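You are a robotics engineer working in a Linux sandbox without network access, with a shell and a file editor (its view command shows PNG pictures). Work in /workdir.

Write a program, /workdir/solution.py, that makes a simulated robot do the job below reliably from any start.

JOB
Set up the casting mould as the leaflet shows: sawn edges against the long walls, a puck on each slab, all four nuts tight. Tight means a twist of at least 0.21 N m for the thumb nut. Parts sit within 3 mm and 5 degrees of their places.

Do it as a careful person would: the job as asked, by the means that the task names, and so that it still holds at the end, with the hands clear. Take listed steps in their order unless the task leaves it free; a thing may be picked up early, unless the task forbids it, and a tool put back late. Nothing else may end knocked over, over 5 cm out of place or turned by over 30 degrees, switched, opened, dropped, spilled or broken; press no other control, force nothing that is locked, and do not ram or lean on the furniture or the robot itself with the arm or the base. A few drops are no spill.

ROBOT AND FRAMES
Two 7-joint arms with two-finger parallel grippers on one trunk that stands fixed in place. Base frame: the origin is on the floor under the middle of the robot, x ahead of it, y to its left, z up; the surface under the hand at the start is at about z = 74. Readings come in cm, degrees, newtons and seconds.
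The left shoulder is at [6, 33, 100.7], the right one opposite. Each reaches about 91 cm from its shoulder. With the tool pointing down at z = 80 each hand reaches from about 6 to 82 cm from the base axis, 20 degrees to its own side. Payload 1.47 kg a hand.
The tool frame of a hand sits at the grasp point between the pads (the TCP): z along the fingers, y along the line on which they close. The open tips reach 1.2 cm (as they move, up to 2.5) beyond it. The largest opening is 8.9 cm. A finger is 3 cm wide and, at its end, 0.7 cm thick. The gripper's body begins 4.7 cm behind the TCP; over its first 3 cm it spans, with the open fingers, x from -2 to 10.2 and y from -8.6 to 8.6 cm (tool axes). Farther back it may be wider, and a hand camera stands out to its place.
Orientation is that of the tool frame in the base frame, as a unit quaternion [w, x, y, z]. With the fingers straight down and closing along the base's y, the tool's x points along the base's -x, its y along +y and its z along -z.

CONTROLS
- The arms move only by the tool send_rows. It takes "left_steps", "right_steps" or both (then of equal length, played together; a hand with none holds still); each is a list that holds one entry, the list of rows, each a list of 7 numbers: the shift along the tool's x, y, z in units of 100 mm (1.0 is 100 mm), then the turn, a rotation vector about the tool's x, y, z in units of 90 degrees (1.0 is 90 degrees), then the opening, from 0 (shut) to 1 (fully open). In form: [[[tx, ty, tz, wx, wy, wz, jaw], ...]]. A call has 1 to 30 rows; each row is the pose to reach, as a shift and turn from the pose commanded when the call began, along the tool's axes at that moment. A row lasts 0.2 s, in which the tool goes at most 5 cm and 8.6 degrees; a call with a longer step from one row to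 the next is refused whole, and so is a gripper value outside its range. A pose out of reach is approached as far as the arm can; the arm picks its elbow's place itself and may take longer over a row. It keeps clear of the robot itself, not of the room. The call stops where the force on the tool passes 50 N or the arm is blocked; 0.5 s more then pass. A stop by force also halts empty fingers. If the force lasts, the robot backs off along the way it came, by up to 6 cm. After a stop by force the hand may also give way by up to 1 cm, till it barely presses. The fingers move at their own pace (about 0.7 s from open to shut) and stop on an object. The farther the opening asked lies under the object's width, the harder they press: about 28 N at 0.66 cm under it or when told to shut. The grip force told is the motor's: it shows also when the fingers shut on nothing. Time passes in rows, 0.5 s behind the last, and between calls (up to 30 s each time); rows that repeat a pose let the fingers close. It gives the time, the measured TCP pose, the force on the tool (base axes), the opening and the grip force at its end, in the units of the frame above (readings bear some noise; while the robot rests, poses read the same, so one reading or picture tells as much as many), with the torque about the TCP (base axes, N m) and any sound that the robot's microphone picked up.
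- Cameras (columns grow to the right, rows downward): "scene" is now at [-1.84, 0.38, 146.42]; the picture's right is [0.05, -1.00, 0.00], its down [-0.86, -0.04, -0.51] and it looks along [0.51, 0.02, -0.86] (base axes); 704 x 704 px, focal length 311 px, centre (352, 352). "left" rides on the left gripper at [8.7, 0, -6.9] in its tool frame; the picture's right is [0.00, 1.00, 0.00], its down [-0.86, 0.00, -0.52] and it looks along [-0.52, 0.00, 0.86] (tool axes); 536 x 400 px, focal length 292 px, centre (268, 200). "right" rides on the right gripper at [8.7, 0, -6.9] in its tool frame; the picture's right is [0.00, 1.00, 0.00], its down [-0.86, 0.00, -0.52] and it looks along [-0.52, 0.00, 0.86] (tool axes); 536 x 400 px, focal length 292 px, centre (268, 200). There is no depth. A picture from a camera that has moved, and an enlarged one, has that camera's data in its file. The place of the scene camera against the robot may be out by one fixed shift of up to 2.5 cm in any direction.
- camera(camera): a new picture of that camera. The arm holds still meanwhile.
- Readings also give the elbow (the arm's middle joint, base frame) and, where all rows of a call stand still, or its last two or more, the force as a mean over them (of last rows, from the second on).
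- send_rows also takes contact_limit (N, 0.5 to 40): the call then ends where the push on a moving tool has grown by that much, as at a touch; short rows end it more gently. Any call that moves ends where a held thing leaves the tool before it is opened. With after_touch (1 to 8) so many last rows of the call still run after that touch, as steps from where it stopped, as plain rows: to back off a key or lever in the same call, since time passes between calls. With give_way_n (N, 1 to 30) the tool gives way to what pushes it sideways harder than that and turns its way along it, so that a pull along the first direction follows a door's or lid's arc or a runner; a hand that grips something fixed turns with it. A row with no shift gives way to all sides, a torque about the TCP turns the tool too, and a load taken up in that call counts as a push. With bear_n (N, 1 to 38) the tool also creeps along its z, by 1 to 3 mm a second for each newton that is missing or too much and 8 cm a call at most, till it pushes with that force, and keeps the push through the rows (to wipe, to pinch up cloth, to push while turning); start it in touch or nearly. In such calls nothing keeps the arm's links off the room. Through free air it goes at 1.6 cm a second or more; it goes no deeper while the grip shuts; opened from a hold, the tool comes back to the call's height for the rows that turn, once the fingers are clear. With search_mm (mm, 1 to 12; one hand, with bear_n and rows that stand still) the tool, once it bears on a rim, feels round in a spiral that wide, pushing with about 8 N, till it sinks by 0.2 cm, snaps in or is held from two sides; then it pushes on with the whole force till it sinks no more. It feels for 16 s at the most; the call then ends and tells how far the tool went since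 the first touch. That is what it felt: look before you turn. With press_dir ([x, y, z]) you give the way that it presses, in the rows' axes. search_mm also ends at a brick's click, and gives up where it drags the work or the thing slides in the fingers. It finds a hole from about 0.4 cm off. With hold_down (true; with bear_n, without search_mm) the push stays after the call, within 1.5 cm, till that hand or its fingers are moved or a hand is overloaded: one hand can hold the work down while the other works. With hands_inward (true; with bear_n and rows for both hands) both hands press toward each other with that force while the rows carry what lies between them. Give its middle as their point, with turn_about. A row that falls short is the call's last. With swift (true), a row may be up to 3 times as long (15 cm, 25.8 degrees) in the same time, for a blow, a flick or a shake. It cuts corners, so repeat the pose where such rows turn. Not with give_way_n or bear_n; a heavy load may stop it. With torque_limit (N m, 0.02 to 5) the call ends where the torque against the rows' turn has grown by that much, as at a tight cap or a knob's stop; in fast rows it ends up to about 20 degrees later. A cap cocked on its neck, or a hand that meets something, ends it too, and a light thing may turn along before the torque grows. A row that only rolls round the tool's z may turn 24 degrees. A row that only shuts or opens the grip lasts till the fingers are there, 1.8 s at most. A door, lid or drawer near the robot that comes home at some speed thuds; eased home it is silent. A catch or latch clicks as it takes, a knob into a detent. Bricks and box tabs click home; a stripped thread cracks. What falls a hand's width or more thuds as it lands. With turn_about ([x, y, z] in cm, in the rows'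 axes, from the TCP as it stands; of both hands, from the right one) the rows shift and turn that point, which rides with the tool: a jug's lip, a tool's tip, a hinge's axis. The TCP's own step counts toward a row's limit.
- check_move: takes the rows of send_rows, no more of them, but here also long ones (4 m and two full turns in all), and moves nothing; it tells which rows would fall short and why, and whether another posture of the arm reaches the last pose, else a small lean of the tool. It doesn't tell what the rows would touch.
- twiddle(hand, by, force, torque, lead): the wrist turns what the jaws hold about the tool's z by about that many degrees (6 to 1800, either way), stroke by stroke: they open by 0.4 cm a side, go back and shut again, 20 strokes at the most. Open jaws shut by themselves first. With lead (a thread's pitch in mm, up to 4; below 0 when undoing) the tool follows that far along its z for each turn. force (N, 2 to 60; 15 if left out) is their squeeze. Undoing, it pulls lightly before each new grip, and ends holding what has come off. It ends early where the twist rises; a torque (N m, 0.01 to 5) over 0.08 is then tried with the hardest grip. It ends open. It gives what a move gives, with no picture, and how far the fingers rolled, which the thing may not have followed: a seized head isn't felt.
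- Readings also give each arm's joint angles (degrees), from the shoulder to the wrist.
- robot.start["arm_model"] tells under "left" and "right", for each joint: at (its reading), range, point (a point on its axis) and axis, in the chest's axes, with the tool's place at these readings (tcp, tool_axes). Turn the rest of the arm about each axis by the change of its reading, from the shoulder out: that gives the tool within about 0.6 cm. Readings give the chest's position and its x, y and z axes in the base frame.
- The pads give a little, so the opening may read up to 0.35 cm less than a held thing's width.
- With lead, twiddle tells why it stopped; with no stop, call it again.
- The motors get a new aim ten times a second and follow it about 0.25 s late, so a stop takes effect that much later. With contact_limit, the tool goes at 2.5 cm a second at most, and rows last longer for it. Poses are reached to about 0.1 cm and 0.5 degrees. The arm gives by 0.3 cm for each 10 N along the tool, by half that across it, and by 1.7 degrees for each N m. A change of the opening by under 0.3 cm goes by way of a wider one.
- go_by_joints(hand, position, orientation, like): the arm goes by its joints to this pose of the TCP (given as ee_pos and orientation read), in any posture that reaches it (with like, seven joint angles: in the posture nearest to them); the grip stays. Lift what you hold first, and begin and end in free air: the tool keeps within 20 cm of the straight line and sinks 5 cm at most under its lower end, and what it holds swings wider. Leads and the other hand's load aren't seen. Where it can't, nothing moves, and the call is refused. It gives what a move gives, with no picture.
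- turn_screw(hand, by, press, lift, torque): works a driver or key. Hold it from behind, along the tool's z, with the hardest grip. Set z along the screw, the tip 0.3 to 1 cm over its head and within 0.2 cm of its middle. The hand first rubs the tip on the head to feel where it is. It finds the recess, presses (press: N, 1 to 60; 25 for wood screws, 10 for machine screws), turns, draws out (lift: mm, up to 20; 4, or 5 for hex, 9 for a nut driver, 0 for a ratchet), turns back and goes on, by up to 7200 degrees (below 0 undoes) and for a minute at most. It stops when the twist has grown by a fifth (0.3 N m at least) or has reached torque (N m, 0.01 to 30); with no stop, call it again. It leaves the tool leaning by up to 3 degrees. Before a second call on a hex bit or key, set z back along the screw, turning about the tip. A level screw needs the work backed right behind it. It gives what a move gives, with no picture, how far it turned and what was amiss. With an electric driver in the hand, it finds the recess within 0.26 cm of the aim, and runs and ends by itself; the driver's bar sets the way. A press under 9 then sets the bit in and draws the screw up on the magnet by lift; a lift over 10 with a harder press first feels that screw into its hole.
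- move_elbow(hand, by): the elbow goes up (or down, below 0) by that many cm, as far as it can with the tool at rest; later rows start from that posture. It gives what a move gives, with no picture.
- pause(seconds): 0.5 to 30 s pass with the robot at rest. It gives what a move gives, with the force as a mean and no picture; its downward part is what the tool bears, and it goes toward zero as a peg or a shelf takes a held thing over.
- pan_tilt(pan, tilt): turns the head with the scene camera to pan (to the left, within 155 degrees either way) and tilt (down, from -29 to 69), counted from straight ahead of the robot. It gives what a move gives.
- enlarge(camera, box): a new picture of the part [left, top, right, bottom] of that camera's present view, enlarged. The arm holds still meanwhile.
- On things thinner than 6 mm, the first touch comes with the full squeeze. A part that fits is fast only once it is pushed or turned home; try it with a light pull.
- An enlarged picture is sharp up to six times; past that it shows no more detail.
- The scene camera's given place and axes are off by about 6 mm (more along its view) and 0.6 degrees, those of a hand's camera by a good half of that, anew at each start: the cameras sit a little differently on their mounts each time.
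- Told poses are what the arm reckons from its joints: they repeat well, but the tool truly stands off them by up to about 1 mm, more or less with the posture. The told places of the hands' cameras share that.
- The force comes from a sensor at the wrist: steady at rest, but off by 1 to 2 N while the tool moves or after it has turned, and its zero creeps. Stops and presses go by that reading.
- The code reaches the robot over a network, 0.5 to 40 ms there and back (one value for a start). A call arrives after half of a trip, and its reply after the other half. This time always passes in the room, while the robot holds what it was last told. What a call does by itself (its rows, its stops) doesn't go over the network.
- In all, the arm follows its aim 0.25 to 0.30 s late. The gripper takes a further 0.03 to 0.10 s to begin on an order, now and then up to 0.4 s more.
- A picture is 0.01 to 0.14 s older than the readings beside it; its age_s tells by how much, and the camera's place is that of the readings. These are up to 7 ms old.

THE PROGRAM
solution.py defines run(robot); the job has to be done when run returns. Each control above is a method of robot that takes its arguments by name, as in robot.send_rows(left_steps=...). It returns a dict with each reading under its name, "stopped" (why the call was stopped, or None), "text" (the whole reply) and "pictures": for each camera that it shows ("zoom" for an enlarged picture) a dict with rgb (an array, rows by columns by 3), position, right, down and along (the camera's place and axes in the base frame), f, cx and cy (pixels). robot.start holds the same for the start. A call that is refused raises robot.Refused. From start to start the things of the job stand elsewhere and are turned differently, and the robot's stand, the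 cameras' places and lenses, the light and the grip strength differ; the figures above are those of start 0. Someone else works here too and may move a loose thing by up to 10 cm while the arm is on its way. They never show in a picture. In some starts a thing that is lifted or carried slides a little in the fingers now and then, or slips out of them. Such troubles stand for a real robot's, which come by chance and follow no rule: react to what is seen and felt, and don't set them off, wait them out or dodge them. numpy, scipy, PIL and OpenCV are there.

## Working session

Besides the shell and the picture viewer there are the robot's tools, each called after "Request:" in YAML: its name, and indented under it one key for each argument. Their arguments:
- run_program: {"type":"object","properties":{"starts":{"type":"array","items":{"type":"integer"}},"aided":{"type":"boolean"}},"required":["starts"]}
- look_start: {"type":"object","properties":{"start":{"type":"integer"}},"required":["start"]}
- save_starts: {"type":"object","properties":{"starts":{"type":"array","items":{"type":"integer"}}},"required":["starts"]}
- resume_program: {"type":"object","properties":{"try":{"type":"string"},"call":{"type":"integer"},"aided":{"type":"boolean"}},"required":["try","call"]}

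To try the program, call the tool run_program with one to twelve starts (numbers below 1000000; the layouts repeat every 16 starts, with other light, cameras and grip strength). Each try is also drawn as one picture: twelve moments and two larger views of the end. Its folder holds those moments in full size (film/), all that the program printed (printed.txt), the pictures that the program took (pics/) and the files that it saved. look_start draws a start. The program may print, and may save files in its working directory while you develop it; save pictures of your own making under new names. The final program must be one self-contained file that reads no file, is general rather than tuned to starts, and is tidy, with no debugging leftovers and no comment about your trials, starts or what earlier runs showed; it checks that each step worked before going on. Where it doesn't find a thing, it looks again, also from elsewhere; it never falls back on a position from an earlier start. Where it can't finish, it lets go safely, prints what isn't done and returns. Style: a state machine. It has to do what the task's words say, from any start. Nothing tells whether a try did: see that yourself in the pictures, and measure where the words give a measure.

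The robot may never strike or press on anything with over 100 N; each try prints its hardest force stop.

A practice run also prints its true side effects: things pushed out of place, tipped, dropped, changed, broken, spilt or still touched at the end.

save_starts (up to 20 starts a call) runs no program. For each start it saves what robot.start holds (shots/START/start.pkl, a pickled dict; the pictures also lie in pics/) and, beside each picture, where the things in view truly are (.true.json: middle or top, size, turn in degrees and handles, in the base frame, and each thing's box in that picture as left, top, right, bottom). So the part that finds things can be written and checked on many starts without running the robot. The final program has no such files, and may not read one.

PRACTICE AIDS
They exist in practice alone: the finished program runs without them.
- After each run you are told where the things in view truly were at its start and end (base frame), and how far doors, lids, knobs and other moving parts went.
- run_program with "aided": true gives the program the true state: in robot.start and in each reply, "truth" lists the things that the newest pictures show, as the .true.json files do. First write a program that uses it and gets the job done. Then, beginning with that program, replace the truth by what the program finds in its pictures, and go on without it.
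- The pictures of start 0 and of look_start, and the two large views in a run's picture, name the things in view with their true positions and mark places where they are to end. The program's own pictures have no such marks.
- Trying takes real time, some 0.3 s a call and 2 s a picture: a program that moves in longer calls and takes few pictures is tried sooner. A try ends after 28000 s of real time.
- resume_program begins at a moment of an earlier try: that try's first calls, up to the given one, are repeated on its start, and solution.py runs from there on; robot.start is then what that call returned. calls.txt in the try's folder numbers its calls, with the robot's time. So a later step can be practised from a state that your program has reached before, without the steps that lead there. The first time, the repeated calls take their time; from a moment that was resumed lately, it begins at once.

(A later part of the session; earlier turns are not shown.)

```bash
cd /workdir && cat src/60_plan.py src/62_choose.py
```

```text
# ---------------------------------------------------------------------------
# Planning how a part gets from where it lies to its place
# ---------------------------------------------------------------------------

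STANDOFF = 7.0
LEAST_GAP = 0.1
EASY, AWKWARD = 3.5, 7.0
SPIN_STEP = 15


def grip_pose(width, lean, along, height):
    """The tool pose, facing +x, that has the finger tips at `along` and their lowest corner at `height`."""
    T, tip = tool_pose((0, 0, 0), 0, lean), tip_reach(width)
    touch, corner = apply(T, [(-np.sin(np.radians(lean)), 0, tip), (-np.sign(lean) * PAD_HALF_WIDTH, 0, tip)])
    return shift(along - touch[0], 0, height - corner[2]) @ T


def round_grips(shape):
    radius, top = shape.half[0], shape.half[2]
    barrel = np.linspace(KNOB_FOOT if shape is NUT else -top, top, 20)[:, None] * Z
    for lean, along, floor in itertools.product((-30, -15, 0, 15, 30, 38, 45, 52, 60), (0, 0.4, -0.4, 0.8, -0.8),
                                                (0.3, -0.3)):
        T = grip_pose(2 * radius, lean, along, floor - top)
        x, _, z = apply(inv(T), barrel).T
        cover = np.mean((np.abs(x) < PAD_HALF_WIDTH - 0.2) & (z < tip_reach(2 * radius) - 0.1))
        if cover > 0.35 and (lean in (-30, -15, 45, 60) or (along, floor) == (0, 0.3)):
            yield T, 2 * radius, 3 * (1 - cover) ** 2 + abs(along) + ((lean - 15) / 40) ** 2
    for lean in (75, 90, 105):
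        yield backed(tool_pose(barrel.mean(0), 0, lean), tip_reach(2 * radius) - 0.55), 2 * radius, 1.5


def long_grips(shape):
    length, slab = shape.half[0], shape in SLABS
    places = (0.5, -3.9, 3.0) if slab else np.array([0, 0.18, -0.18, 0.36, -0.36, 0.6, -0.6]) * length
    heft = {LONG_WALL: 0.09, BAR: 0.12, SHORT_WALL: 0.05}.get(shape, 0.2)
    taken = []
    for up, ahead in itertools.product((Z, -Z, Y, -Y), (X, -X)):
        frame = pose(np.column_stack([ahead, np.cross(up, ahead), up]))
        if any(np.allclose(flip @ frame, other, atol=1e-6) for flip in shape.flips for other in taken):
            continue
        taken.append(frame)
        height, width = 2 * abs(up @ shape.half), 2 * abs(frame[:3, 1] @ shape.half)
        floors = [height - 2.3] if height > 3 else [0.25, 0.75 if slab else height / 2]
        for lean, along, floor in itertools.product((0, 15, 28, 40, 50), places, floors):
            span, middle = width, 0
            if slab and up[2]:
                edge = np.interp(along + np.linspace(-1.2, 1.2, 7), np.linspace(-length, length, len(LIVE_EDGE)), LIVE_EDGE)
                span, middle = edge.max() + shape.half[1], (edge.max() - shape.half[1]) / 2
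            T = shift(along, middle, 0) @ frame @ grip_pose(span, lean, 0, floor - height / 2)
            if Hull(HAND_BODY).moved(T).gap(shape.hull) > 0.4:
                yield T, span, heft * along ** 2 + (lean / 45) ** 2 / (height - floor) + 0.5 / (height - floor)


class Grips:
    """The ways to hold a shape (tool poses in its frame), and the turns that leave it the same."""

    def __init__(self, shape):
        self.T, self.width, self.cost = map(np.array, zip(*(round_grips if shape.round else long_grips)(shape)))
        spins = range(0, 360, SPIN_STEP if shape.round else 360)
        self.flips = np.array([flip @ turn(Z, spin) for flip in shape.flips for spin in spins])


grips_for = functools.lru_cache(None)(Grips)


@dataclasses.dataclass
class Hold:
    """A hand on a part at a site."""
    arm: Arm
    site: object
    part: np.ndarray
    flip: np.ndarray
    grip: np.ndarray
    width: float
    opening: float
    cost: float
    grip_number: int

    pose = property(lambda self: self.part @ self.flip)
    tool = property(lambda self: self.pose @ self.grip)


class Site:
    """Poses at which a part lies or may be put, and how well each hand can hold it there."""

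    def __init__(self, shape, poses, obstacles, entry=1.0, costs=0.0, margins=(1.0, 0.6, 0.35), aloft=False):
        self.shape, self.grips, self.poses = shape, grips_for(shape), np.reshape(poses, (-1, 4, 4))
        self.obstacles, self.entry, self.margins, self.aloft = obstacles, entry, margins, aloft
        self.costs, self.origin, self.spins = np.broadcast_to(costs, len(self.poses)), None, 1
        for name in ("strains", "surroundings", "opening", "hold"):
            setattr(self, name, functools.lru_cache(None)(getattr(self, name)))

    def strains(self, arm):
        """Cost by pose, flip and grip, as far as the arm's reach goes; it may have to turn the part on from there."""
        tools = self.poses[:, None, None] @ (self.grips.flips[:, None] @ self.grips.T)
        steep = tools[..., 2, 2] < (0.1 if self.aloft else -0.35)
        usable = steep & (self.aloft | (np.abs(tools[..., 2, 1]) < (0.15 if self.shape.round else 0.8)))
        strains = np.full(usable.shape, np.inf)
        strains[usable] = np.concatenate([arm.kinematics.strain(raised(some, self.entry / 2))
                                          for some in np.array_split(tools[usable], 1 + usable.sum() // 2000)])
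        return np.max([np.roll(strains, k, 1) for k in range(self.spins)], 0) + self.costs[:, None, None]

    def surroundings(self, index):
        return self.obstacles.near(self.poses[index, :3, 3], self.shape.half[0] + 22)

    def opening(self, index, flip, grip):
        """How wide the hand can be opened there and what the lack of room costs, or None."""
        T, width = self.poses[index] @ self.grips.flips[flip] @ self.grips.T[grip], self.grips.width[grip]
        around = self.surroundings(index)
        if gripper(width).moved(T).gap(around, 0.2) < LEAST_GAP:
            return None
        for rank, margin in enumerate(self.margins):
            hand = gripper(width + 2 * margin + 0.2)
            if all(hand.moved(backed(T, d)).gap(around, 0.2) > LEAST_GAP for d in (0, 1.5, 4, STANDOFF)):
                level = unit(T[:3, 0] * [1, 1, 0])
                tight = any(hand.moved(shift(d * level) @ T).gap(around, 0.2) < LEAST_GAP for d in (0.4, -0.4))
                cramped = Hull(HAND_BODY).moved(T).gap(around, 0.6) < 0.5
                return min(width + 2 * margin, FULL_GAP), 0.35 * rank ** 2 + 1.5 * tight + 1.5 * cramped
        return None

    def make_hold(self, arm, index, flip, grip):
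        rooms = [self.opening(index, (flip - k) % len(self.grips.flips), grip) for k in range(self.spins)]
        if not all(rooms):
            return None
        opening, cost = min(rooms)
        return Hold(arm, self, self.poses[index], self.grips.flips[flip], self.grips.T[grip], self.grips.width[grip],
                    opening, cost + self.strains(arm)[index, flip, grip], grip)

    def hold(self, arm, grip, index=None):
        """The best hold with this grip, at one pose or at any, or None."""
        strains, best = self.strains(arm)[:, :, grip], None
        for i, flip in ranked(strains if index is None else strains[[index]]):
            i = i if index is None else index
            if best and best.cost <= strains[i, flip] + 0.05:
                break
            hold = self.make_hold(arm, i, flip, grip)
            best = hold if hold and (not best or hold.cost < best.cost) else best
        return best

    def hold_costs(self, arm):
        holds = [self.hold(arm, grip) for grip in range(len(self.grips.T))]
        return np.array([hold.cost if hold else np.inf for hold in holds]) + self.grips.cost


def ranked(costs):
    """The indices of the finite costs, the least first."""
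    order = np.argsort(costs, axis=None)[:np.isfinite(costs).sum()]
    return zip(*(axis.tolist() for axis in np.unravel_index(order, costs.shape)))


@dataclasses.dataclass
class Carry:
    """One hand takes the part from one hold to the next."""
    pick: Hold
    put: Hold
    cost: float

    arm = property(lambda self: self.pick.arm)


def carries(arms, source, target, source_index=None, target_index=None, most=6):
    """The best ways to take the part from one site to another in one grip."""
    grips, found = source.grips, []
    bounds = np.array([grips.cost + sum((site.strains(arm).min(0, initial=np.inf) if i is None else site.strains(arm)[i]).min(0)
                                        for site, i in ((source, source_index), (target, target_index)))
                       for arm in arms])
    for k, grip in ranked(bounds):
        if len(found) >= most and bounds[k, grip] > found[0].cost:
            break
        pick = source.hold(arms[k], grip, source_index)
        put = pick and target.hold(arms[k], grip, target_index)
        if put:
            found = sorted(found + [Carry(pick, put, pick.cost + put.cost + grips.cost[grip])], key=lambda c: c.cost)
    return found[:most]


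def by_way_of(arms, source, stage, target, most=4):
    """Pairs of carries that set the part down on the way, to grip it anew."""
    if not len(stage.poses):
        return []
    bounds = sum(np.min([(stage.strains(arm).min(1) + site.hold_costs(arm)).min(1) for arm in arms], 0)
                 for site in (source, target))
    found = []
    for (index,) in itertools.islice(ranked(bounds), 60):
        if len(found) >= most and bounds[index] > total_cost(found[0]) - 0.3:
            break
        plan = carries(arms, source, stage, None, index, 1) + carries(arms, stage, target, index, None, 1)
        if len(plan) == 2:
            found = sorted(found + [plan], key=total_cost)
    return found[:most]


def hand_to_hand(arms, source, air, target, most=4):
    """Pairs of carries between which the part goes from one hand to the other."""
    grips, found = source.grips, []
    takes = grips.flips[:, None] @ grips.T
    for giver, taker in (arms, arms[::-1]):
        give_costs, take_costs = source.hold_costs(giver), target.hold_costs(taker)
        if not (np.isfinite(give_costs).any() and np.isfinite(take_costs).any()):
            continue
        bounds = np.full((len(grips.T), *takes.shape[:2]), np.inf)
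        for (first,) in ranked(give_costs):
            strain = (air.strains(giver)[:, 0, first, None, None] + air.strains(taker)).min(0)
            spaced = np.abs(takes[..., 0, 3] - grips.T[first, 0, 3]) > 2 * PAD_HALF_WIDTH + 0.7
            bounds[first][spaced] = (give_costs[first] + take_costs + strain)[spaced]
        count = 0
        for first, flip, second in ranked(bounds):
            if count >= most:
                break
            hands = (grips.T[first], grips.width[first]), (takes[flip, second], grips.width[second])
            if not all(gripper(w + 2).moved(backed(T, d)).gap(gripper(v).moved(U), 1) > 0.6
                       for (T, w), (U, v) in (hands, hands[::-1]) for d in (0, 2, STANDOFF)):
                continue
            strains = air.strains(giver)[:, 0, first] + air.strains(taker)[:, flip, second]
            for (index,) in itertools.islice(ranked(strains), 25):
                give, take = air.make_hold(giver, index, 0, first), air.make_hold(taker, index, flip, second)
                if give and take and arms_apart(give, take):
                    found.append([Carry(source.hold(giver, first), give, give_costs[first] + give.cost),
                                  Carry(take, target.hold(taker, second), take_costs[second] + take.cost)])
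                    count += 1
                    break
    return sorted(found, key=total_cost)


def arms_apart(*holds):
    kinematics = [hold.arm.kinematics for hold in holds]
    return gap_between_balls(*(k.balls(k.joints(hold.tool)) for k, hold in zip(kinematics, holds))) > 4


def total_cost(plan):
    return sum(carry.cost for carry in plan) + 2.5 * (len(plan) - 1)
HOVER = 0.7


def hover_over(hold):
    return hold.tool if hold.site.aloft else raised(hold.tool, hold.site.entry + HOVER)


class Planner:
    def __init__(self, rig, bench):
        self.rig, self.bench = rig, bench

    def can_reach(self, arm, *poses):
        """A test of whether the arm, at the first of the poses, can go through the others and draw back."""
        path = [T for A, B in zip(poses, poses[1:] + (backed(poses[-1], STANDOFF),)) for T in line(A, B)]
        return lambda joints: arm.after(joints, path) is not None

    def can_put(self, hold):
        return self.can_reach(hold.arm, hover_over(hold), hold.tool)

    def can_carry(self, carry):
        """A test of whether the arm, standing off from the part, can get through the whole carry."""
        arm, pick, put = carry.arm, carry.pick, carry.put
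        lifted = pick.tool if pick.site.aloft else raised(pick.tool, 1.5)
        load = Hull.joined([gripper(pick.width), pick.site.shape.hull.moved(inv(pick.grip))])

        def test(joints):
            joints = arm.after(joints, line(backed(pick.tool, STANDOFF), pick.tool) + [lifted])
            return joints is not None and self.rig.route(arm, joints, lifted, hover_over(put), load, pick.site.obstacles,
                                                         self.can_put(put), self.rig.other(arm).rest_joints) is not None
        return test

    def first_workable(self, options):
        for body, plan in sorted(options, key=lambda option: total_cost(option[1])):
            if all(self.rig.posture_for(c.arm, backed(c.pick.tool, STANDOFF), c.pick.site.obstacles, self.can_carry(c))
                   is not None for c in plan):
                return body, plan
        return None

    def plan(self, slot):
        """A loose part for the slot, the carries that bring it there or nearer (or None), and the site that is aimed at."""
        arms, bench = self.rig.arms, self.bench
        sources = {body: bench.site_of(body) for body in bench.loose_parts(slot.shape)}
        if not sources:
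            raise Trouble(f"no {slot.shape.name} is to be seen")
        targets = [bench.site_in(slot)] + ([bench.site_before(slot)] if slot is bench.slots[0] else [])
        for target in targets:
            options = [(body, [carry]) for body, source in sources.items() for carry in carries(arms, source, target)]
            choice = self.first_workable([option for option in options if total_cost(option[1]) < EASY])
            if choice:
                return *choice, target
        for body, source in sources.items():
            if on_its_side(body) and not slot.shape.round:
                options += [(body, plan) for plan in hand_to_hand(arms, source, bench.air_for(body), target)]
            else:
                options += [(body, plan) for plan in by_way_of(arms, source, bench.stage_for(body), target)]
        choice = self.first_workable([option for option in options if total_cost(option[1]) < AWKWARD])
        for body, source in sources.items():
            for plans in () if choice else self.first_steps(body, source):
                choice = self.first_workable([(body, plan) for plan in plans])
                if choice:
                    break
        return *(choice or self.first_workable(options) or (next(iter(sources)), None)), target

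    def first_steps(self, body, source):
        """Lists of plans that only bring a part to lie better than it does."""
        arms, bench = self.rig.arms, self.bench
        if body.shape.round:
            for tilt in (15, 30, 90) if body.shape is PUCK else (0, 12, 65):
                yield [[carry] for carry in carries(arms, source, bench.stage_for(body, [turn(Y, tilt)]))]
            return
        if on_its_side(body):
            yield hand_to_hand(arms, source, bench.air_for(body), bench.stage_for(body))
        flat = pose(levelled(body.T)[:3, :3])
        stage = bench.stage_for(body, [turn(Z, -heading(flat[:3, 0])) @ flat])
        yield [[carry] for carry in carries(arms, bench.site_of(body, range(-24, 25, 8)), stage)]

    def drag(self, body):
        """An arm, a pose of its shut fingers on top of a part, and the shift that gets the part free for a grip."""
        around, ways = self.bench.obstacles(body).near(body.p, body.shape.half[0] + 30), []
        for direction, distance in itertools.product(range(0, 360, 30), (2.5, 4.5, 7)):
            way = apply(turn(Z, direction), distance * X)
            if all(body.hull().moved(shift(s * way + 0.3 * Z)).gap(around) > 0.1 for s in (0.25, 0.5, 0.75, 1)):
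                site = Site(body.shape, shift(0.8 * way) @ body.T, around)
                ways.append((min(site.hold_costs(arm).min() for arm in self.rig.arms) + 0.1 * distance, way))
        cost, way = min(ways, key=lambda pair: pair[0], default=(np.inf, None))
        top, hand, options = 2 * body.p[2] - body.bottom(), gripper(0), []
        for arm, facing, lean in itertools.product(self.rig.arms, range(-90, 91, 30), (0, 15, 30, 45)):
            T = shift(*body.p[:2], top) @ turn(Z, facing) @ grip_pose(0, lean, 0.5 * np.sign(lean), 0)
            options.append((cost + arm.kinematics.strain(T)[0] + lean / 30, arm, T))
        for cost, arm, T in sorted(options, key=lambda option: option[0]):
            if np.isfinite(cost) and all(hand.moved(shift(s * way) @ T).gap(around) > 0.15 for s in (0, 0.5, 1)):
                return arm, T, way
        raise Trouble(f"there is no way to take hold of the {body.shape.name}")

    def push(self, slot):
        """An arm, and the poses from and to which its shut fingers push a slab against its wall."""
        slab, home, obstacles = slot.body, self.bench.pose_of(slot), self.bench.obstacles(slot.body)
        around, way = obstacles.near(slab.p, 30), -home[:3, 1]
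        gap, hand, tip = (home[:3, 3] - slab.p) @ way, gripper(0), tip_reach(0)
        starts, costs = [], []
        for facing, lean, tilt, floor, along in itertools.product((0, 180), (0, 15, 28, 40), (0, 7, 14, 21), (0.4, 0.9),
                                                                  (0.4, -0.6, 1.4)):
            T = pose(home[:3, :3]) @ tool_pose((0, 0, 0), facing, lean)
            T = turn(self.bench.plate.T[:3, 1], -tilt) @ T
            T = shift(apply(slab.T, (along, 0, 0)) - apply(T, (-np.sin(np.radians(lean)), 0, tip))) @ T
            starts.append(raised(shift(-3 * way) @ T, PLATE_TOP + floor - hand.moved(T).points[:, 2].min()))
            costs.append((lean / 40) ** 2 + (tilt / 15) ** 2 + floor + abs(along - 0.4))
        arms = self.rig.arms
        strains = np.array([np.maximum(*(arm.kinematics.strain(shift(d * way + 2 * Z) @ np.array(starts)) for d in (0, gap)))
                            for arm in arms])
        for k, index in ranked(strains + costs):
            options = (shift(-d * way) @ starts[index] for d in np.arange(-0.6, 2.0, 0.1))
            clearance, start = max(((min(hand.moved(T).gap(slab.hull()), 0.5,
                                         hand.moved(raised(T, 0.15)).gap(around)), T) for T in options), key=lambda o: o[0])
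            end, high = shift((gap + clearance + 0.6) * way) @ start, raised(start, WALL_HEIGHT + 1)
            path = line(high, start, 1.5) + line(start, shift(-0.6 * way) @ end, 1.0)
            if clearance > 0.17 and all(hand.moved(T).gap(around) > 0.17 for T in path):
                def onward(joints):
                    return arms[k].after(joints, path + [end]) is not None
                if self.rig.posture_for(arms[k], high, obstacles, onward) is not None:
                    return arms[k], high, start, end, onward
        raise Trouble(f"no room to push the {slot.name} home")

    def end_holds(self):
        """For each arm, the pose (from the plate's axes at a long wall's middle) at which its shut fingers meet an end."""
        holds = {}
        for arm in self.rig.arms:
            T = tool_pose((0, 0, 0), 0, 33) @ turn(X, -33 * arm.side)
            tip = apply(T, (0, arm.side * PAD_THICKNESS, tip_reach(0)))
            holds[arm] = shift((0, arm.side * LONG_WALL.half[0], 0.3) - tip) @ T
        return holds

    def strokes(self, slot):
        """A hold on the nut of a slot from which a hand can turn it clockwise, by how much, and a test for a posture."""
        obstacles, options = self.bench.obstacles(slot.body), []
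        site = Site(NUT, self.bench.pose_of(slot), obstacles, slot.entry, margins=(0.6,))
        reach = {arm: site.strains(arm)[0] + site.grips.cost for arm in self.rig.arms}
        for arm, steps in itertools.product(self.rig.arms, (12, 9, 7, 5, 4, 3)):
            costs = np.max([np.roll(reach[arm], k, 0) for k in range(steps + 1)], 0)
            free = ((flip, grip) for flip, grip in ranked(costs)
                    if all(site.opening(0, (flip - k) % len(costs), grip) for k in range(steps + 1)))
            options += [(costs[flip, grip] + 8 / steps, site.make_hold(arm, 0, flip, grip), steps * SPIN_STEP)
                        for flip, grip in itertools.islice(free, 3)]
        for _, hold, degrees in sorted(options, key=lambda option: option[0]):
            start = backed(hold.tool, STANDOFF)
            path = line(start, hold.tool) + arc(hold.tool, hold.part[:3, 3], -degrees - 5, 8)

            def onward(joints):
                return hold.arm.after(joints, path) is not None
            if self.rig.posture_for(hold.arm, start, obstacles, onward) is not None:
                return hold, degrees, onward
        raise Trouble(f"no hand can turn the {slot.name}")
```

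```bash
cd /workdir && cat src/65_eyes.py; cat dev/ed.py
```

```text
# ---------------------------------------------------------------------------
# Looking
# ---------------------------------------------------------------------------

# Each: the spot looked at (from the board's origin, on the left), distance, facing and lean.
PLATE_VIEWS = (((0, 3), 27, -55, 55), ((-3, 0), 26, -10, 42))
KIT_VIEWS = (((-8, 43), 32, -5, 31), ((-6, 30), 28, -50, 42), ((-19, 30), 27, -25, 20), ((-18, 10), 27, -10, 31))
ZOOM_STRIPS = ((-25, 25), (15, 62), (-58, -15))


class Eyes:
    def __init__(self, rig, bench):
        self.rig, self.bench = rig, bench
        self.calibrated, self.surveys = False, 0

    def look_at(self, arm, target, distance, facing, lean):
        """A picture of the target from as near this side and slant as the arm comes with ease, or None."""
        obstacles, other, poses, costs = self.bench.obstacles(), self.rig.other(arm), [], []
        for swerve, dip in itertools.product(range(-70, 71, 10), range(-30, 31, 5)):
            T = tool_pose((0, 0, 0), facing + swerve, lean + dip)
            poses.append(shift(target - apply(T @ HAND_CAMERA, distance * Z)) @ T)
            costs.append(abs(swerve) / 30 + abs(dip) / 10)
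        other_hand = Hull.joined([gripper(FULL_GAP).moved(T) for T in (other.T, backed(other.T, STANDOFF), raised(other.T, -6))])
        in_the_way, other_links = Hull.joined([obstacles, other_hand]), other.kinematics.balls(other.joints)
        free = (poses[k] for (k,) in ranked(arm.kinematics.strain(poses) + costs)
                if arm.load().moved(poses[k]).gap(in_the_way, 4) > 3.5
                and gap_between_balls(arm.kinematics.balls(arm.kinematics.joints(poses[k])), other_links) > 6)
        for T in itertools.islice(free, 3):
            if self.rig.posture_for(arm, T, obstacles) is not None:
                self.rig.travel(arm, T, obstacles)
                return self.rig.snap(arm.camera)
        return None

    def zoom_on(self, body, *ranges):
        return self.rig.zoom(apply(body.T, list(itertools.product(*ranges))))

    def find_mould(self):
        """Finds plate, board and leaflet roughly, with the head's camera."""
        rig, bench = self.rig, self.bench
        for pan, tilt in ((0, 50), (0, 40), (15, 55), (-15, 55)):
            rig.call("pan_tilt", pan=pan, tilt=tilt)
            score, T = spot_plate([rig.snap(rig.head)])
            if score > 0.15:
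                plate, board = Body(BASE_PLATE, T), Body(KIT_BOARD, raised(T, BOARD_TOP - PLATE_TOP))
                balance_colours([rig.overview], plate)
                leaflet = find_leaflet(self.zoom_on(board, (10, 32), (-28, 28), (-2, 26)), plate, board)
                if leaflet:
                    bench.plate, bench.board, bench.leaflet = plate, board, leaflet
                    return
        raise Trouble("the base plate and the leaflet were not found")

    def tour(self, kit_views=KIT_VIEWS):
        """Pictures of the whole kit: from the head, and from the hands over the plate and over the parts."""
        rig, board = self.rig, self.bench.board
        swerve = (0, 20, -20)[self.surveys % 3]
        self.surveys += 1
        zooms = [self.zoom_on(board, (-27, 14), strip, (-1, 4)) for strip in ZOOM_STRIPS]
        of_plate, of_kit = [], []
        for arm in rig.arms:
            for views, wanted in ((of_kit, kit_views), (of_plate, PLATE_VIEWS)):
                for (x, y), distance, facing, lean in wanted:
                    target = apply(board.T, (x, y * arm.side, 1.7))
                    views += filter(None, [self.look_at(arm, target, distance, (facing + swerve) * arm.side, lean)])
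            rig.park(arm, self.bench.obstacles())
        return zooms, of_plate, of_kit

    def first_calibration(self, zooms, of_plate, of_kit):
        bench, views = self.bench, zooms + of_plate + of_kit
        plate, seen_at = bench.plate, bench.plate.p
        plate.T = spot_plate(of_plate)[1]
        for stages in (ROUGH + FINE[:1], FINE):
            calibrate(of_plate, plate, stages=stages)
        bench.board.T = raised(plate.T, BOARD_TOP - plate.p[2])
        align_head(zooms[0], seen_at, plate, bench.board)
        balance_colours(views, plate)
        marks = []
        for shape in (LONG_WALL, *SLABS, BAR):
            marks += find(views, shape, bench.scenery() + marks, self.kit_area(), KIT[shape])
        for stages in (((0.5, False), (0.3, False)), FINE):
            calibrate(views, plate, marks, stages)
        bench.board.T = raised(plate.T, BOARD_TOP - plate.p[2])
        bench.leaflet = find_leaflet(self.zoom_on(bench.board, (10, 32), (-28, 28), (-2, 26)), plate, bench.board) or bench.leaflet
        self.calibrated = True

    def kit_area(self):
        middle = self.bench.board.p[:2]
        return middle + [-28, -56], middle + [18, 66], PLATE_TOP + (2.5 if self.surveys < 2 else 8)

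    def survey(self):
        """Finds all parts anew."""
        bench = self.bench
        zooms, of_plate, of_kit = self.tour()
        if not self.calibrated:
            self.first_calibration(zooms, of_plate, of_kit)
        doubted = [(slot, slot.body, slot.done) for slot in self.check_mould(zooms[:1] + of_plate)]
        for slot, _, _ in doubted:
            slot.body, slot.done = None, False
        bench.parts = bench.assembly()[1:]
        for shape in KIT:
            if bench.missing(shape):
                bench.parts += find(zooms + of_plate + of_kit, shape, bench.scenery(), self.kit_area(), bench.missing(shape))
        bench.adopt()
        for slot, body, done in doubted:
            if not slot.body and bench.missing(slot.shape):
                slot.body, slot.done = body, done
                bench.parts.append(body)
        for body in bench.loose_parts():
            bench.settle(body)

    def register(self, views):
        """Corrects the poses of views so that they agree on where the mould is."""
        for view in views:
            view.jitter = 3 * view.camera.jitter
        if views:
            fit(views, [], self.bench.scenery(), ((0.35, False),) + FINE, self.bench.assembly())

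    def follow_mould(self, views, point=None):
        """Measures again where the plate stands with all that is on it. Tells whether the views showed it."""
        bench, bodies = self.bench, self.bench.assembly()
        spread = [0.5, 0.5, 0.001, 0.001, 0.001, 2] if point is None else [0.3, 0.3, 0.001, 0.001, 0.001, 1]
        frame, before = shift(bench.plate.p if point is None else point), [body.T for body in bodies]
        if track(views, bodies, spread, frame, bench.scenery(), 0.65) < LIKELY:
            for body, T in zip(bodies, before):
                body.T = T
            return False
        for slot in bench.slots:
            if slot.body and slot.shape in (LONG_WALL, BAR):
                slot.body.T = between(slot.body.T, bench.pose_of(slot), 0.3)
        play = [Freedom(body, [0.05, 0.05, 0.001, 0.001, 0.001, 0.3]) for body in bodies[1:]]
        fit(views, [Freedom(bodies, spread, frame)] + play, bench.scenery(), FINE, jitter=False)
        return True

    def check_mould(self, views):
        """Measures the mould from all round. Returns the slots whose parts aren't seen in them."""
        bench, doubted = self.bench, []
        if not self.follow_mould(views):
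            change = spot_plate(views)[1] @ inv(bench.plate.T)
            for motion in (change, inv(change)):
                for body in bench.assembly():
                    body.T = motion @ body.T
                if self.follow_mould(views):
                    break
            else:
                raise Trouble("the mould was not found")
        self.register(views)
        for slot in bench.slots:
            if slot.body and agreement(views, [slot.body], bench.scenery())[1] > 1:
                seen = Body(slot.shape, slot.body.T)
                spread = [0.4, 0.4, 0.2, 2, 2, 0.01 if slot.shape.round else 2]
                score = track(views, [seen], spread, shift(seen.p), bench.scenery(slot.body), 0.65)
                if score < 0.5 or not bench.has_entered(slot, seen):
                    doubted.append(slot)
                elif not bench.is_home(slot, seen) or not slot.done:
                    bench.enter(slot, seen)
        return doubted

    def confirm(self, view, body):
        """Measures a part that should lie about where it is known to. Returns the agreement."""
        flat = apart(levelled(body.T), body.T)[1] < 0.5
        upright = flat and abs(body.T[2, 2]) > 0.5
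        spread = [0.6, 0.6, 0.02, 0.1, 0.1, 0.01 if body.shape.round and upright else 5] if flat else [0.4, 0.4, 0.1, 3, 3, 5]
        return track([view], [body], spread, shift(body.p), self.bench.scenery(), leaps=body.lengthwise())

    def inspect(self, arm, body):
        """Looks closely, from three sides, for a part near where it was. Tells whether it was found."""
        bench, towards = self.bench, heading(-arm.inward(body.p))
        distance = 19 + body.shape.half[0] / 2
        views = [self.look_at(arm, body.p, distance, towards + swerve, lean) for swerve, lean in ((-50, 55), (0, 15), (50, 55))]
        reach = body.shape.half[0] + 12
        found = find(list(filter(None, views)), body.shape, bench.scenery(body),
                     (body.p[:2] - reach, body.p[:2] + reach, max(body.p[2], PLATE_TOP) + 4), 1)
        if found:
            body.T, body.score = found[0].T, found[0].score
            bench.settle(body)
        return bool(found)

    def measure_grip(self, views, body):
        """Measures how a part sits in the hands that hold it. Returns the agreement."""
        arms = self.rig.holders(body)
        if len(arms) == 2:
            spread, frame = [0.4, 0.2, 0.3, 1, 5, 2], shift(body.p)
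        else:
            askew = 3 if body.shape in SLABS else 0.01 if body.shape.round else 0.5
            spread = [0.5, 0.05, 0.5, 0.7, 8, askew] if len(views) > 1 else [0.3, 0.05, 0.1, 0.5, 1.5, askew]
            frame = arms[0].T @ shift(0, 0, 1.5)
        score = track(views, [body], spread, frame, self.bench.scenery(), leaps=body.lengthwise())
        for arm in arms:
            arm.take(body)
        return score

    def sits_as_planned(self, arm):
        """Whether a part that has just been gripped was still where it had been seen."""
        body, planned = arm.held, arm.held.T
        if body.shape.round:
            return True
        fits = self.measure_grip([self.rig.snap(arm.camera)], body) > LIKELY and apart(body.T, planned)[0] < 0.9
        body.T = planned
        arm.take(body)
        return fits

    def line_up(self, body, point, careful):
        """Measures a held part against the mould near a point; in doubt, the free hand looks on from the side."""
        rig, before = self.rig, body.T
        arms = rig.holders(body)
        views = [rig.snap(arm.camera) for arm in arms]
        if not self.follow_mould(views, point):
            raise Trouble("the mould is not where it was")
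        if len(arms) == 1:
            if not careful and self.measure_grip(views, body) > 0.75 and body.moved_since(before) < 0.25:
                return
            body.T, watcher = before, rig.other(arms[0])
            arms[0].take(body)
            facing = 45 if body.shape is LONG_WALL or body.shape in SLABS else 75
            views += filter(None, [self.look_at(watcher, body.p - Z, 24, -facing * watcher.side, 75)])
        self.register(views[2 - len(arms):])
        if self.measure_grip(views, body) < LIKELY:
            raise Trouble(f"the {body.shape.name} is not seen in the hand as it should be")
def sub(name,*pairs):
    import glob
    p,=glob.glob(f'/workdir/src/{name}*.py') if name[0].isdigit() else [f'/workdir/dev/{name}'];s=open(p).read()
    for a,b in zip(pairs[::2],pairs[1::2]):
        assert s.count(a)==1,(name,s.count(a),a[:70]);s=s.replace(a,b)
    open(p,'w').write(s)
```

```bash
cd /workdir && cat src/30_shapes.py | sed -n 150,410p; ls runs 2>/dev/null | tail -20; ls; cat dev/sm; cat dev/tr; cat dev/st.py
```

```text
    point = property(lambda self: self.rows[:, 0:3])
    tangent = property(lambda self: self.rows[:, 3:6])
    normals = property(lambda self: self.rows[:, 6:12].reshape(-1, 2, 3))
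    extents = property(lambda self: self.rows[:, 12:14])
    tinted = property(lambda self: self.rows[:, 14:16] > 0)
    radius = property(lambda self: self.rows[:, 16])
    length = property(lambda self: self.rows[:, 17])

    def hull(self):
        return Hull(self.solids, np.vstack([self.corners, self.point[::2]]))

    def resting(self, T, level):
        """The pose, raised or lowered till the shape's lowest corner is at a level."""
        return raised(T, level - apply(T, self.corners)[:, 2].min())

    def edge(self, a, b, normals=np.zeros((2, 3)), extents=(9, 9), tinted=(0, 0), radius=0.0):
        a, b = np.array(a, float), np.array(b, float)
        size = np.linalg.norm(b - a)
        n = max(1, round(size / self.spacing))
        worth = min(size, 4 * (size / 4) ** 0.3)
        rest = np.r_[unit(b - a), np.ravel(normals), extents, tinted, radius, worth / n]
        self.rows = np.vstack([self.rows] + [np.r_[a + (b - a) * (k + 0.5) / n, rest] for k in range(n)])

    def prism(self, outline, low, high, breadth, face=1, sides=1, levels=(1, -1)):
        """Edges of an outline (material to its left) that is drawn up from low to high."""
        corners = np.c_[outline, np.zeros(len(outline))]
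        steps = np.roll(corners, -1, 0) - corners
        normals, sizes = np.cross(unit(steps), Z), np.linalg.norm(steps, axis=1)
        sides = np.broadcast_to(sides, len(corners))
        for i, a in enumerate(corners):
            for up in levels:
                lift = Z * (high if up > 0 else low)
                self.edge(a + lift, a + steps[i] + lift, (up * Z, normals[i]), (breadth, high - low),
                          (face, sides[i]) if sides[i] >= 0 else (0, 0))
            if np.cross(normals[i - 1], normals[i])[2] > 0.7:
                self.edge(a + low * Z, a + high * Z, normals[[i - 1, i]], sizes[[i - 1, i]],
                          sides[[i - 1, i]] if min(sides[[i - 1, i]]) >= 0 else (0, 0))
        return self

    def bevelled(self, radius):
        """Rounds off the level edges that the shape has so far."""
        level = np.abs(self.tangent[:, 2]) < 0.5
        self.rows[level, 0:3] -= radius * self.normals[level].sum(1)
        self.rows[level, 16] = radius
        return self

    def hole(self, x, radius, low, high):
        return self.prism(circle(radius, 16)[::-1] + [x, 0], low, high, 0.8, sides=-1)

    def same_when_flipped(self, *axes):
        self.flips += [turn(axis, 180) for axis in axes]
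        return self


def circle(radius, n):
    a = np.arange(n) * 2 * np.pi / n
    return np.c_[np.cos(a), np.sin(a)] * radius / np.cos(np.pi / n)


def rectangle(x0, x1, y0, y1):
    return [(x0, y0), (x1, y0), (x1, y1), (x0, y1)]


def short_wall(inset=0.1, lead_in=0.22):
    x, y, z = 6.8, 0.5, 1.7
    shape = Shape("short wall", "blue", [block(-x, x, -y, y, -z, z)]).same_when_flipped(X, Y, Z)
    shape.chamfer = inset
    body, face = (np.c_[rectangle(-a, a, -b, b), np.zeros(4)] for a, b in ((x, y), (x - inset, y - inset)))
    for k, up in itertools.product(range(4), (Z, -Z)):
        side = np.cross(unit(body[k] - body[k - 1]), Z)
        slope = unit(lead_in * side + inset * up)
        shape.edge(face[k - 1] + z * up, face[k] + z * up, (up, slope), (2 * y, 2 * z), (1, 1))
        shape.edge(body[k - 1] + (z - lead_in) * up, body[k] + (z - lead_in) * up, (slope, side), (0, 0), (1, 1))
    return shape.prism(body[:, :2], lead_in - z, z - lead_in, 2 * y, levels=())


def long_wall():
    x, y, z = 14.5, 1.2, 1.7
    floor = y - GROOVE_DEPTH
    outline, sides, cuts = [(-x, y), (-x, -y), (x, -y), (x, y)], [1, 1, 1, 1], [x]
    for middle in (GROOVE_STEP, 0, -GROOVE_STEP):
        a, b = middle + GROOVE_WIDTH / 2, middle - GROOVE_WIDTH / 2
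        outline += [(a, y), (a, floor), (b, floor), (b, y)]
        sides += [-1, -1, -1, 1]
        cuts += [a, b]
    ribs = [block(a, b, -y, y, -z, z) for a, b in np.reshape(cuts + [-x], (-1, 2))]
    shape = Shape("long wall", "blue", [block(-x, x, -y, floor, -z, z)] + ribs).same_when_flipped(Y)
    shape.prism(outline, -z, z, 2 * y, sides=sides).bevelled(0.03)
    return shape.hole(STUD_Y, HOLE_RADIUS, -z, z).hole(-STUD_Y, HOLE_RADIUS, -z, z)


def clamp_bar():
    x, y, z = 9.0, 1.3, 0.6
    shape = Shape("clamp bar", "steel", [block(-x, x, -y, y, -z, z)]).same_when_flipped(X, Y, Z)
    shape.prism(rectangle(-x, x, -y, y), -z, z, 2 * y, sides=0).bevelled(0.04)
    return shape.hole(STUD_X, HOLE_RADIUS, -z, z).hole(-STUD_X, HOLE_RADIUS, -z, z)


def slab(colour):
    x, y, z = 5.6, 2.19, 0.9
    xs = np.linspace(-x, x, len(LIVE_EDGE))
    strips = [block(xs[i], xs[i + 2], -y, min(LIVE_EDGE[i:i + 3]), -z, z) for i in range(0, len(xs) - 1, 2)]
    outline = [(-x, -y), (x, -y), *zip(xs[::-1], LIVE_EDGE[::-1])]
    sides = [1, 1] + [0] * (len(xs) - 1) + [1]
    return Shape(colour + " slab", colour, strips).prism(outline, -z, z, 3.5, sides=sides)


def puck():
    shape = Shape("puck", "dark", [cylinder(0, 0, 1.2, -0.8, 0.8)]).same_when_flipped(X)
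    for side in (1, -1):
        shape.edge(-0.8 * Z, 0.8 * Z, tinted=(1, 1), radius=side * 1.2)
    return shape.prism(circle(1.2, 32), -0.8, 0.8, 2.0).bevelled(0.12)


def thumb_nut():
    solids = [cylinder(0, 0, KNOB_RADIUS, KNOB_FOOT, 1.1), cylinder(0, 0, COLLAR_RADIUS, -1.1, KNOB_FOOT)]
    shape = Shape("thumb nut", "red", solids)
    for side in (1, -1):
        shape.edge(KNOB_FOOT * Z, 1.1 * Z, tinted=(1, 1), radius=side * (KNOB_RADIUS + 0.04))
        shape.edge(-1.1 * Z, KNOB_FOOT * Z, radius=side * COLLAR_RADIUS)
    shape.prism(circle(KNOB_RADIUS, 41), KNOB_FOOT, 1.1, 2.0)
    shape.prism(circle(COLLAR_RADIUS, 16), -1.1, KNOB_FOOT, 1.0, sides=-1, levels=(-1,))
    return shape.hole(0, BORE_RADIUS, -1.1, 1.1)


def stud_places():
    return [(a * STUD_X, b * STUD_Y) for a in (1, -1) for b in (1, -1)]


def base_plate(bevel=0.18):
    x, y, z = PLATE[0] / 2, PLATE[1] / 2, PLATE[2]
    studs = [cylinder(a, b, STUD_RADIUS, 0, STUD_HEIGHT) for a, b in stud_places()]
    shape = Shape("base plate", "white", [block(-x, x, -y, y, -z, 0)] + studs, 0.5)
    corners = np.c_[rectangle(bevel - x, x - bevel, bevel - y, y - bevel), np.zeros(4)]
    for a, b in zip(corners, np.roll(corners, -1, 0)):
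        for up, level in ((1, -bevel), (-1, bevel - z)):
            shape.edge(a + level * Z, b + level * Z, (up * Z, np.cross(unit(b - a), Z)), (9, z), (1, 0), bevel)
    shape.spacing = 0.25
    for a, b in stud_places():
        for side in (1, -1):
            shape.edge((a, b, 0.4), (a, b, STUD_HEIGHT - 0.2), radius=side * STUD_RADIUS)
        shape.prism(circle(STUD_RADIUS - 0.08, 12) + [a, b], 0, STUD_HEIGHT, 1.0, sides=-1, levels=(1,))
    return shape


def kit_board():
    """The board that the kit comes on, with its rails and racks, from the middle of the mat."""
    rails = [block(x - 0.5, x + 0.5, 20.3, 31.2, 0, RAIL_HEIGHT) for x in (-5, 5)]
    racks = [block(x - 3, x + 3, y + side * 0.6, y + side * 1.1, 0, 0.8)
             for x, y in ((2.5, -35.8), (2.5, -40.3), (-13.5, -38.0)) for side in (1, -1)]
    shape = Shape("board", None, [block(*BOARD, -BOARD_THICKNESS, 0)] + rails + racks, 0.6)
    for T, (x, y, z) in zip(shape.solids.T, shape.solids.half):
        shape.prism(np.array(rectangle(-x, x, -y, y)) + T[:2, 3], T[2, 3] - z, T[2, 3] + z, 2 * min(x, y), levels=(1,))
    return shape


def leaflet():
    """The sheet that leans behind the mould, from the middle of its lower edge."""
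    lean, (width, length) = turn(Y, 30), LEAFLET_SIZE
    T, half, _ = block(0, 0.3, -width / 2, width / 2, 0, length)
    shape = Shape("leaflet", None, [(lean @ T, half, False)], 1.0)
    shape.face = apply(lean, [(0, width / 2, length), (0, -width / 2, length), (0, -width / 2, 0), (0, width / 2, 0)])
    for a, b in zip(shape.face, np.roll(shape.face, 1, 0)):
        shape.edge(a, b)
    return shape


def tip_reach(gap):
    """How far the finger tips stand out beyond the TCP at this opening."""
    return np.sqrt(5.5 ** 2 - (gap / 2 - 0.894) ** 2) - 3.0


def fingers(gap):
    tip, inner, items = tip_reach(gap), gap / 2, []
    knee = [np.interp(gap, (0, 2.68, 4.88, 8.88), v) for v in ((4.7, 5.9, 6.8, 8.0), (-4.3, -4.8, -5.4, -6.8))]
    for s in (1, -1):
        items += [block(-PAD_HALF_WIDTH, PAD_HALF_WIDTH, s * inner, s * (inner + PAD_THICKNESS), tip - PAD_LENGTH, tip),
                  block(-0.8, 0.8, s * (inner + 0.3), s * (inner + 1.3), tip - 4.5, tip - 0.95),
                  block(-1.4, 1.4, s * (inner + 0.3), s * (inner + 1.7), tip - 5.5, tip - 3.8),
                  beam((0, s * (inner + 1.1), tip - 4.5), (0, s * knee[0], knee[1]), X, 0.9, 0.7),
                  beam((0, s * (inner + 1.0), tip - 4.5), (0, s * 2.0, -7.5), X, 1.4, 0.65),
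                  beam((0, s * knee[0], knee[1] + 0.3), (0, s * 3.5, -9.0), X, 0.8, 0.7)]
    return Solids(items)


def finger_outline(gap):
    """The edges of the open fingers that the hand's own camera sees against the room."""
    tip, inner = tip_reach(gap), gap / 2
    shape = Shape("fingers", "black", [block(-1, 1, -1, 1, -12, -10)], 0.15)
    for s in (1, -1):
        for a, b, normals in (((-1, inner, tip - 0.19), (1, inner, tip - 0.19), (-Y, Z)),
                              ((-1.44, inner, tip - 3), (-1.44, inner, tip - 0.6), (-Y, -X)),
                              ((1.5, inner + 0.87, tip - 3.3), (1.5, inner + 0.87, tip - 2.3), (X, Y)),
                              ((1.5, inner + 0.76, tip - 1.5), (1.5, inner + 0.76, tip - 0.5), (X, Y)),
                              ((1.4, inner + 0.2, tip - 0.08), (1.4, inner + 0.55, tip - 0.08), (X, Z))):
            mirror = np.array([1, s, 1])
            shape.edge(a * mirror, b * mirror, normals * mirror, tinted=(1, 1))
    return shape


HAND_CAMERA = shift(8.7, 0, -6.96) @ turn(Y, -31.2) @ turn(Z, 90)
HAND_BODY = Solids([block(-2.0, 2.9, -5.1, 5.1, -8, -4.7), block(-2.6, 3.2, -5.1, 5.1, -11, -7),
                    block(-3.5, 3.7, -5.0, 5.0, -15, -10), block(-5.5, -2.5, -1.7, 1.7, -12, -8),
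                    beam((3.5, 0, -12), (9, 0, -8.5), Y, 0.7, 0.6), beam((8.95, 0, -7.3), (10.0, 0, -9.1), Y, 1.3, 1.3),
                    cylinder(0, 0, 4.2, -22, -15), block(-1, 1, -5.4, 5.4, -17.5, -15)])


@functools.lru_cache(None)
def gripper_at(millimetres):
    return Hull(Solids.joined([fingers(millimetres / 10), HAND_BODY]))


def gripper(gap):
    return gripper_at(round(10 * float(np.clip(gap, 0, FULL_GAP))))


LONG_WALL, SHORT_WALL = long_wall(), short_wall()
RED_SLAB, YELLOW_SLAB = slab("red"), slab("yellow")
PUCK, BAR, NUT = puck(), clamp_bar(), thumb_nut()
BASE_PLATE, KIT_BOARD, LEAFLET = base_plate(), kit_board(), leaflet()
TABLE = Shape("table", None, [block(15, 130, -100, 100, -4, 0)])
SLABS = (RED_SLAB, YELLOW_SLAB)
KIT = {LONG_WALL: 2, SHORT_WALL: 3, RED_SLAB: 2, YELLOW_SLAB: 2, BAR: 2, NUT: 4, PUCK: 4}


def ways_to_lie(shape):
    """The orientations in which a shape can rest, the usual ones first."""
    if shape.round:
        sideways = [turn(Z, a) @ turn(X, 65 if shape is NUT else 80) for a in range(0, 360, 45)]
        return [np.eye(4), *sideways] + [turn(X, 180)] * (shape is NUT)
    if shape in SLABS:
        return [turn(Z, a) @ turn(X, roll) for roll in (0, 180, 90, -90) for a in (0, 180)]
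    return [turn(X, roll) for roll in ((0, 180, 90, -90) if shape is LONG_WALL else (0, 90, 40, -40))]


class Body:
    """A thing at a pose."""

    def __init__(self, shape, T):
        self.shape, self.T, self.score = shape, T, 1.0

    p = property(lambda self: self.T[:3, 3])

    def solids(self):
        return self.shape.solids.moved(self.T)

    def hull(self):
        return self.shape.hull.moved(self.T)

    def bottom(self):
        return apply(self.T, self.shape.corners)[:, 2].min()

    def lengthwise(self):
        """Shifts along its length, which leave most of its outline as it is."""
        return [way * far * self.T[:3, 0] for far in np.arange(1.2, 0.72 * self.shape.half[0], 1.2) for way in (1, -1)]

    def moved_since(self, T):
        """How far any corner is from where it was at the pose T."""
        return np.linalg.norm(apply(self.T, self.shape.corners) - apply(T, self.shape.corners), axis=1).max()
008_start28
009_start29
009_start30
009_start31
010_start0
010_start1
010_start13
011_start1
012_start0
013_start0
013_start1
013_start13
014_start0
014_start1
014_start11
014_start12
014_start13
014_start2
014_start4
014_start7
all.png
bak
dev
m.png
m2.png
pics
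runs
shots
solution.py
src
start0
#!/usr/bin/env python3
# sm RUN [from_call [to_call]] : one line per plan
import sys,re,glob
a=sys.argv[1:];lo=int(a[1]) if len(a)>1 else 0;hi=int(a[2]) if len(a)>2 else 1e9
ab=lambda s:''.join(w[0] for w in s.split()[:-1])+s.split()[-1][:4] if s.strip() else ''
for f in sorted(glob.glob(f'/workdir/runs/{a[0]}/trace.txt')):
  out='== '+f.split('/')[-2]
  for l in open(f):
    m=re.match(r'#(\d+) (\d+)s (.*)',l)
    if not m: continue
    n,t,r=m.groups()
    if not lo<=int(n)<=hi: continue
    if r.startswith('STATE'):
        st,slot,plan=re.match(r'STATE (\w+) (.*?) ?wall \d+ cpu \d+ ?(.*)',r).groups()
        if st=='approach': out+=f'\n#{n} {t}s {ab(slot)} {plan}'
        elif st in('push_home','tighten','survey','seek','drag_free','review','put_back'): out+=f' [{st[:4]}#{n}]'
        elif st in('hand_over','set_down','fit_in_with_both_hands'): out+=f' [{st[-4:]}]'
    elif r.startswith('  track'):
        nm,v,s,d=re.match(r'  track (.*?) \d+ v \[(.*?)\] (\S+) d \[(.*)\]',r).groups();d=[float(x) for x in d.split()];mv=sum(x*x for x in d[:3])**.5
        out+=' '+('m' if nm.startswith('base') else '')+s[2:]+('w' if ',' in v else '')+(f'({mv:.1f})' if mv>.25 else '')+(f'v{v.split(",")[0]}' if float(s)<.7 else '')
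    elif r.startswith('PRINT'): out+=f'\n  !!#{n} '+r[15:80]
  print(out)
#!/bin/bash
# tr RUN from to
awk -v a=$2 -v b=$3 '{n=substr($1,2)+0; if(n>=a&&n<=b)print}' /workdir/runs/$1/trace.txt | sed -E "s/ z \[[^]]*\]//; s/\{'contact_limit': ([0-9.]*)\}/L\1/; s/ +/ /g; s/\[ /[/g; s/-0\. /0 /g; s/ 0\. / 0 /g" | { if [ -z "$4" ]; then sed -E 's/ q \[[^]]*\]//'; else cat; fi; } | cut -c1-${W:-170}
_nm=__name__;__name__='x';exec(open('/workdir/dev/fits.py').read());__name__=_nm
class FakeRobot: start=pickle.load(open('/workdir/shots/0/start.pkl','rb'))
def job_at(run,call=None,state=None):
    d=[d for d in records(run,'states') if (call is None or d['call']==call) and state in (None,d['state'])][0]
    FakeRobot.start.update(d['start']);j=Job(FakeRobot);b=j.bench
    b.plate,b.board,b.leaflet=[Body(s,T) for s,T in zip((BASE_PLATE,KIT_BOARD,LEAFLET),d['fixed'])]
    b.parts=[Body(BYNAME[n],T) for n,T,_ in d['parts']];g=lambda i:None if i is None else b.parts[i]
    for s,(i,dn) in zip(b.slots,d['slots']): s.body,s.done=g(i),dn
    j.slot=None if d['slot'] is None else b.slots[d['slot']];j.body=g(d['body'])
    for a in j.rig.arms: a.T=a.rest;a.joints=a.kinematics.joints(a.rest)
    return j
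def desc(c):
    f=lambda h:f"{'A' if h.site.aloft else ''}{heading(h.tool[:3,0]):.0f}/{angle(h.tool[:3,2],-Z):.0f}"
    return f"{c.arm.name[0]}:{f(c.pick)}>{f(c.put)} s{c.pick.grip[0,3]:.0f} ${c.cost:.1f}"
```

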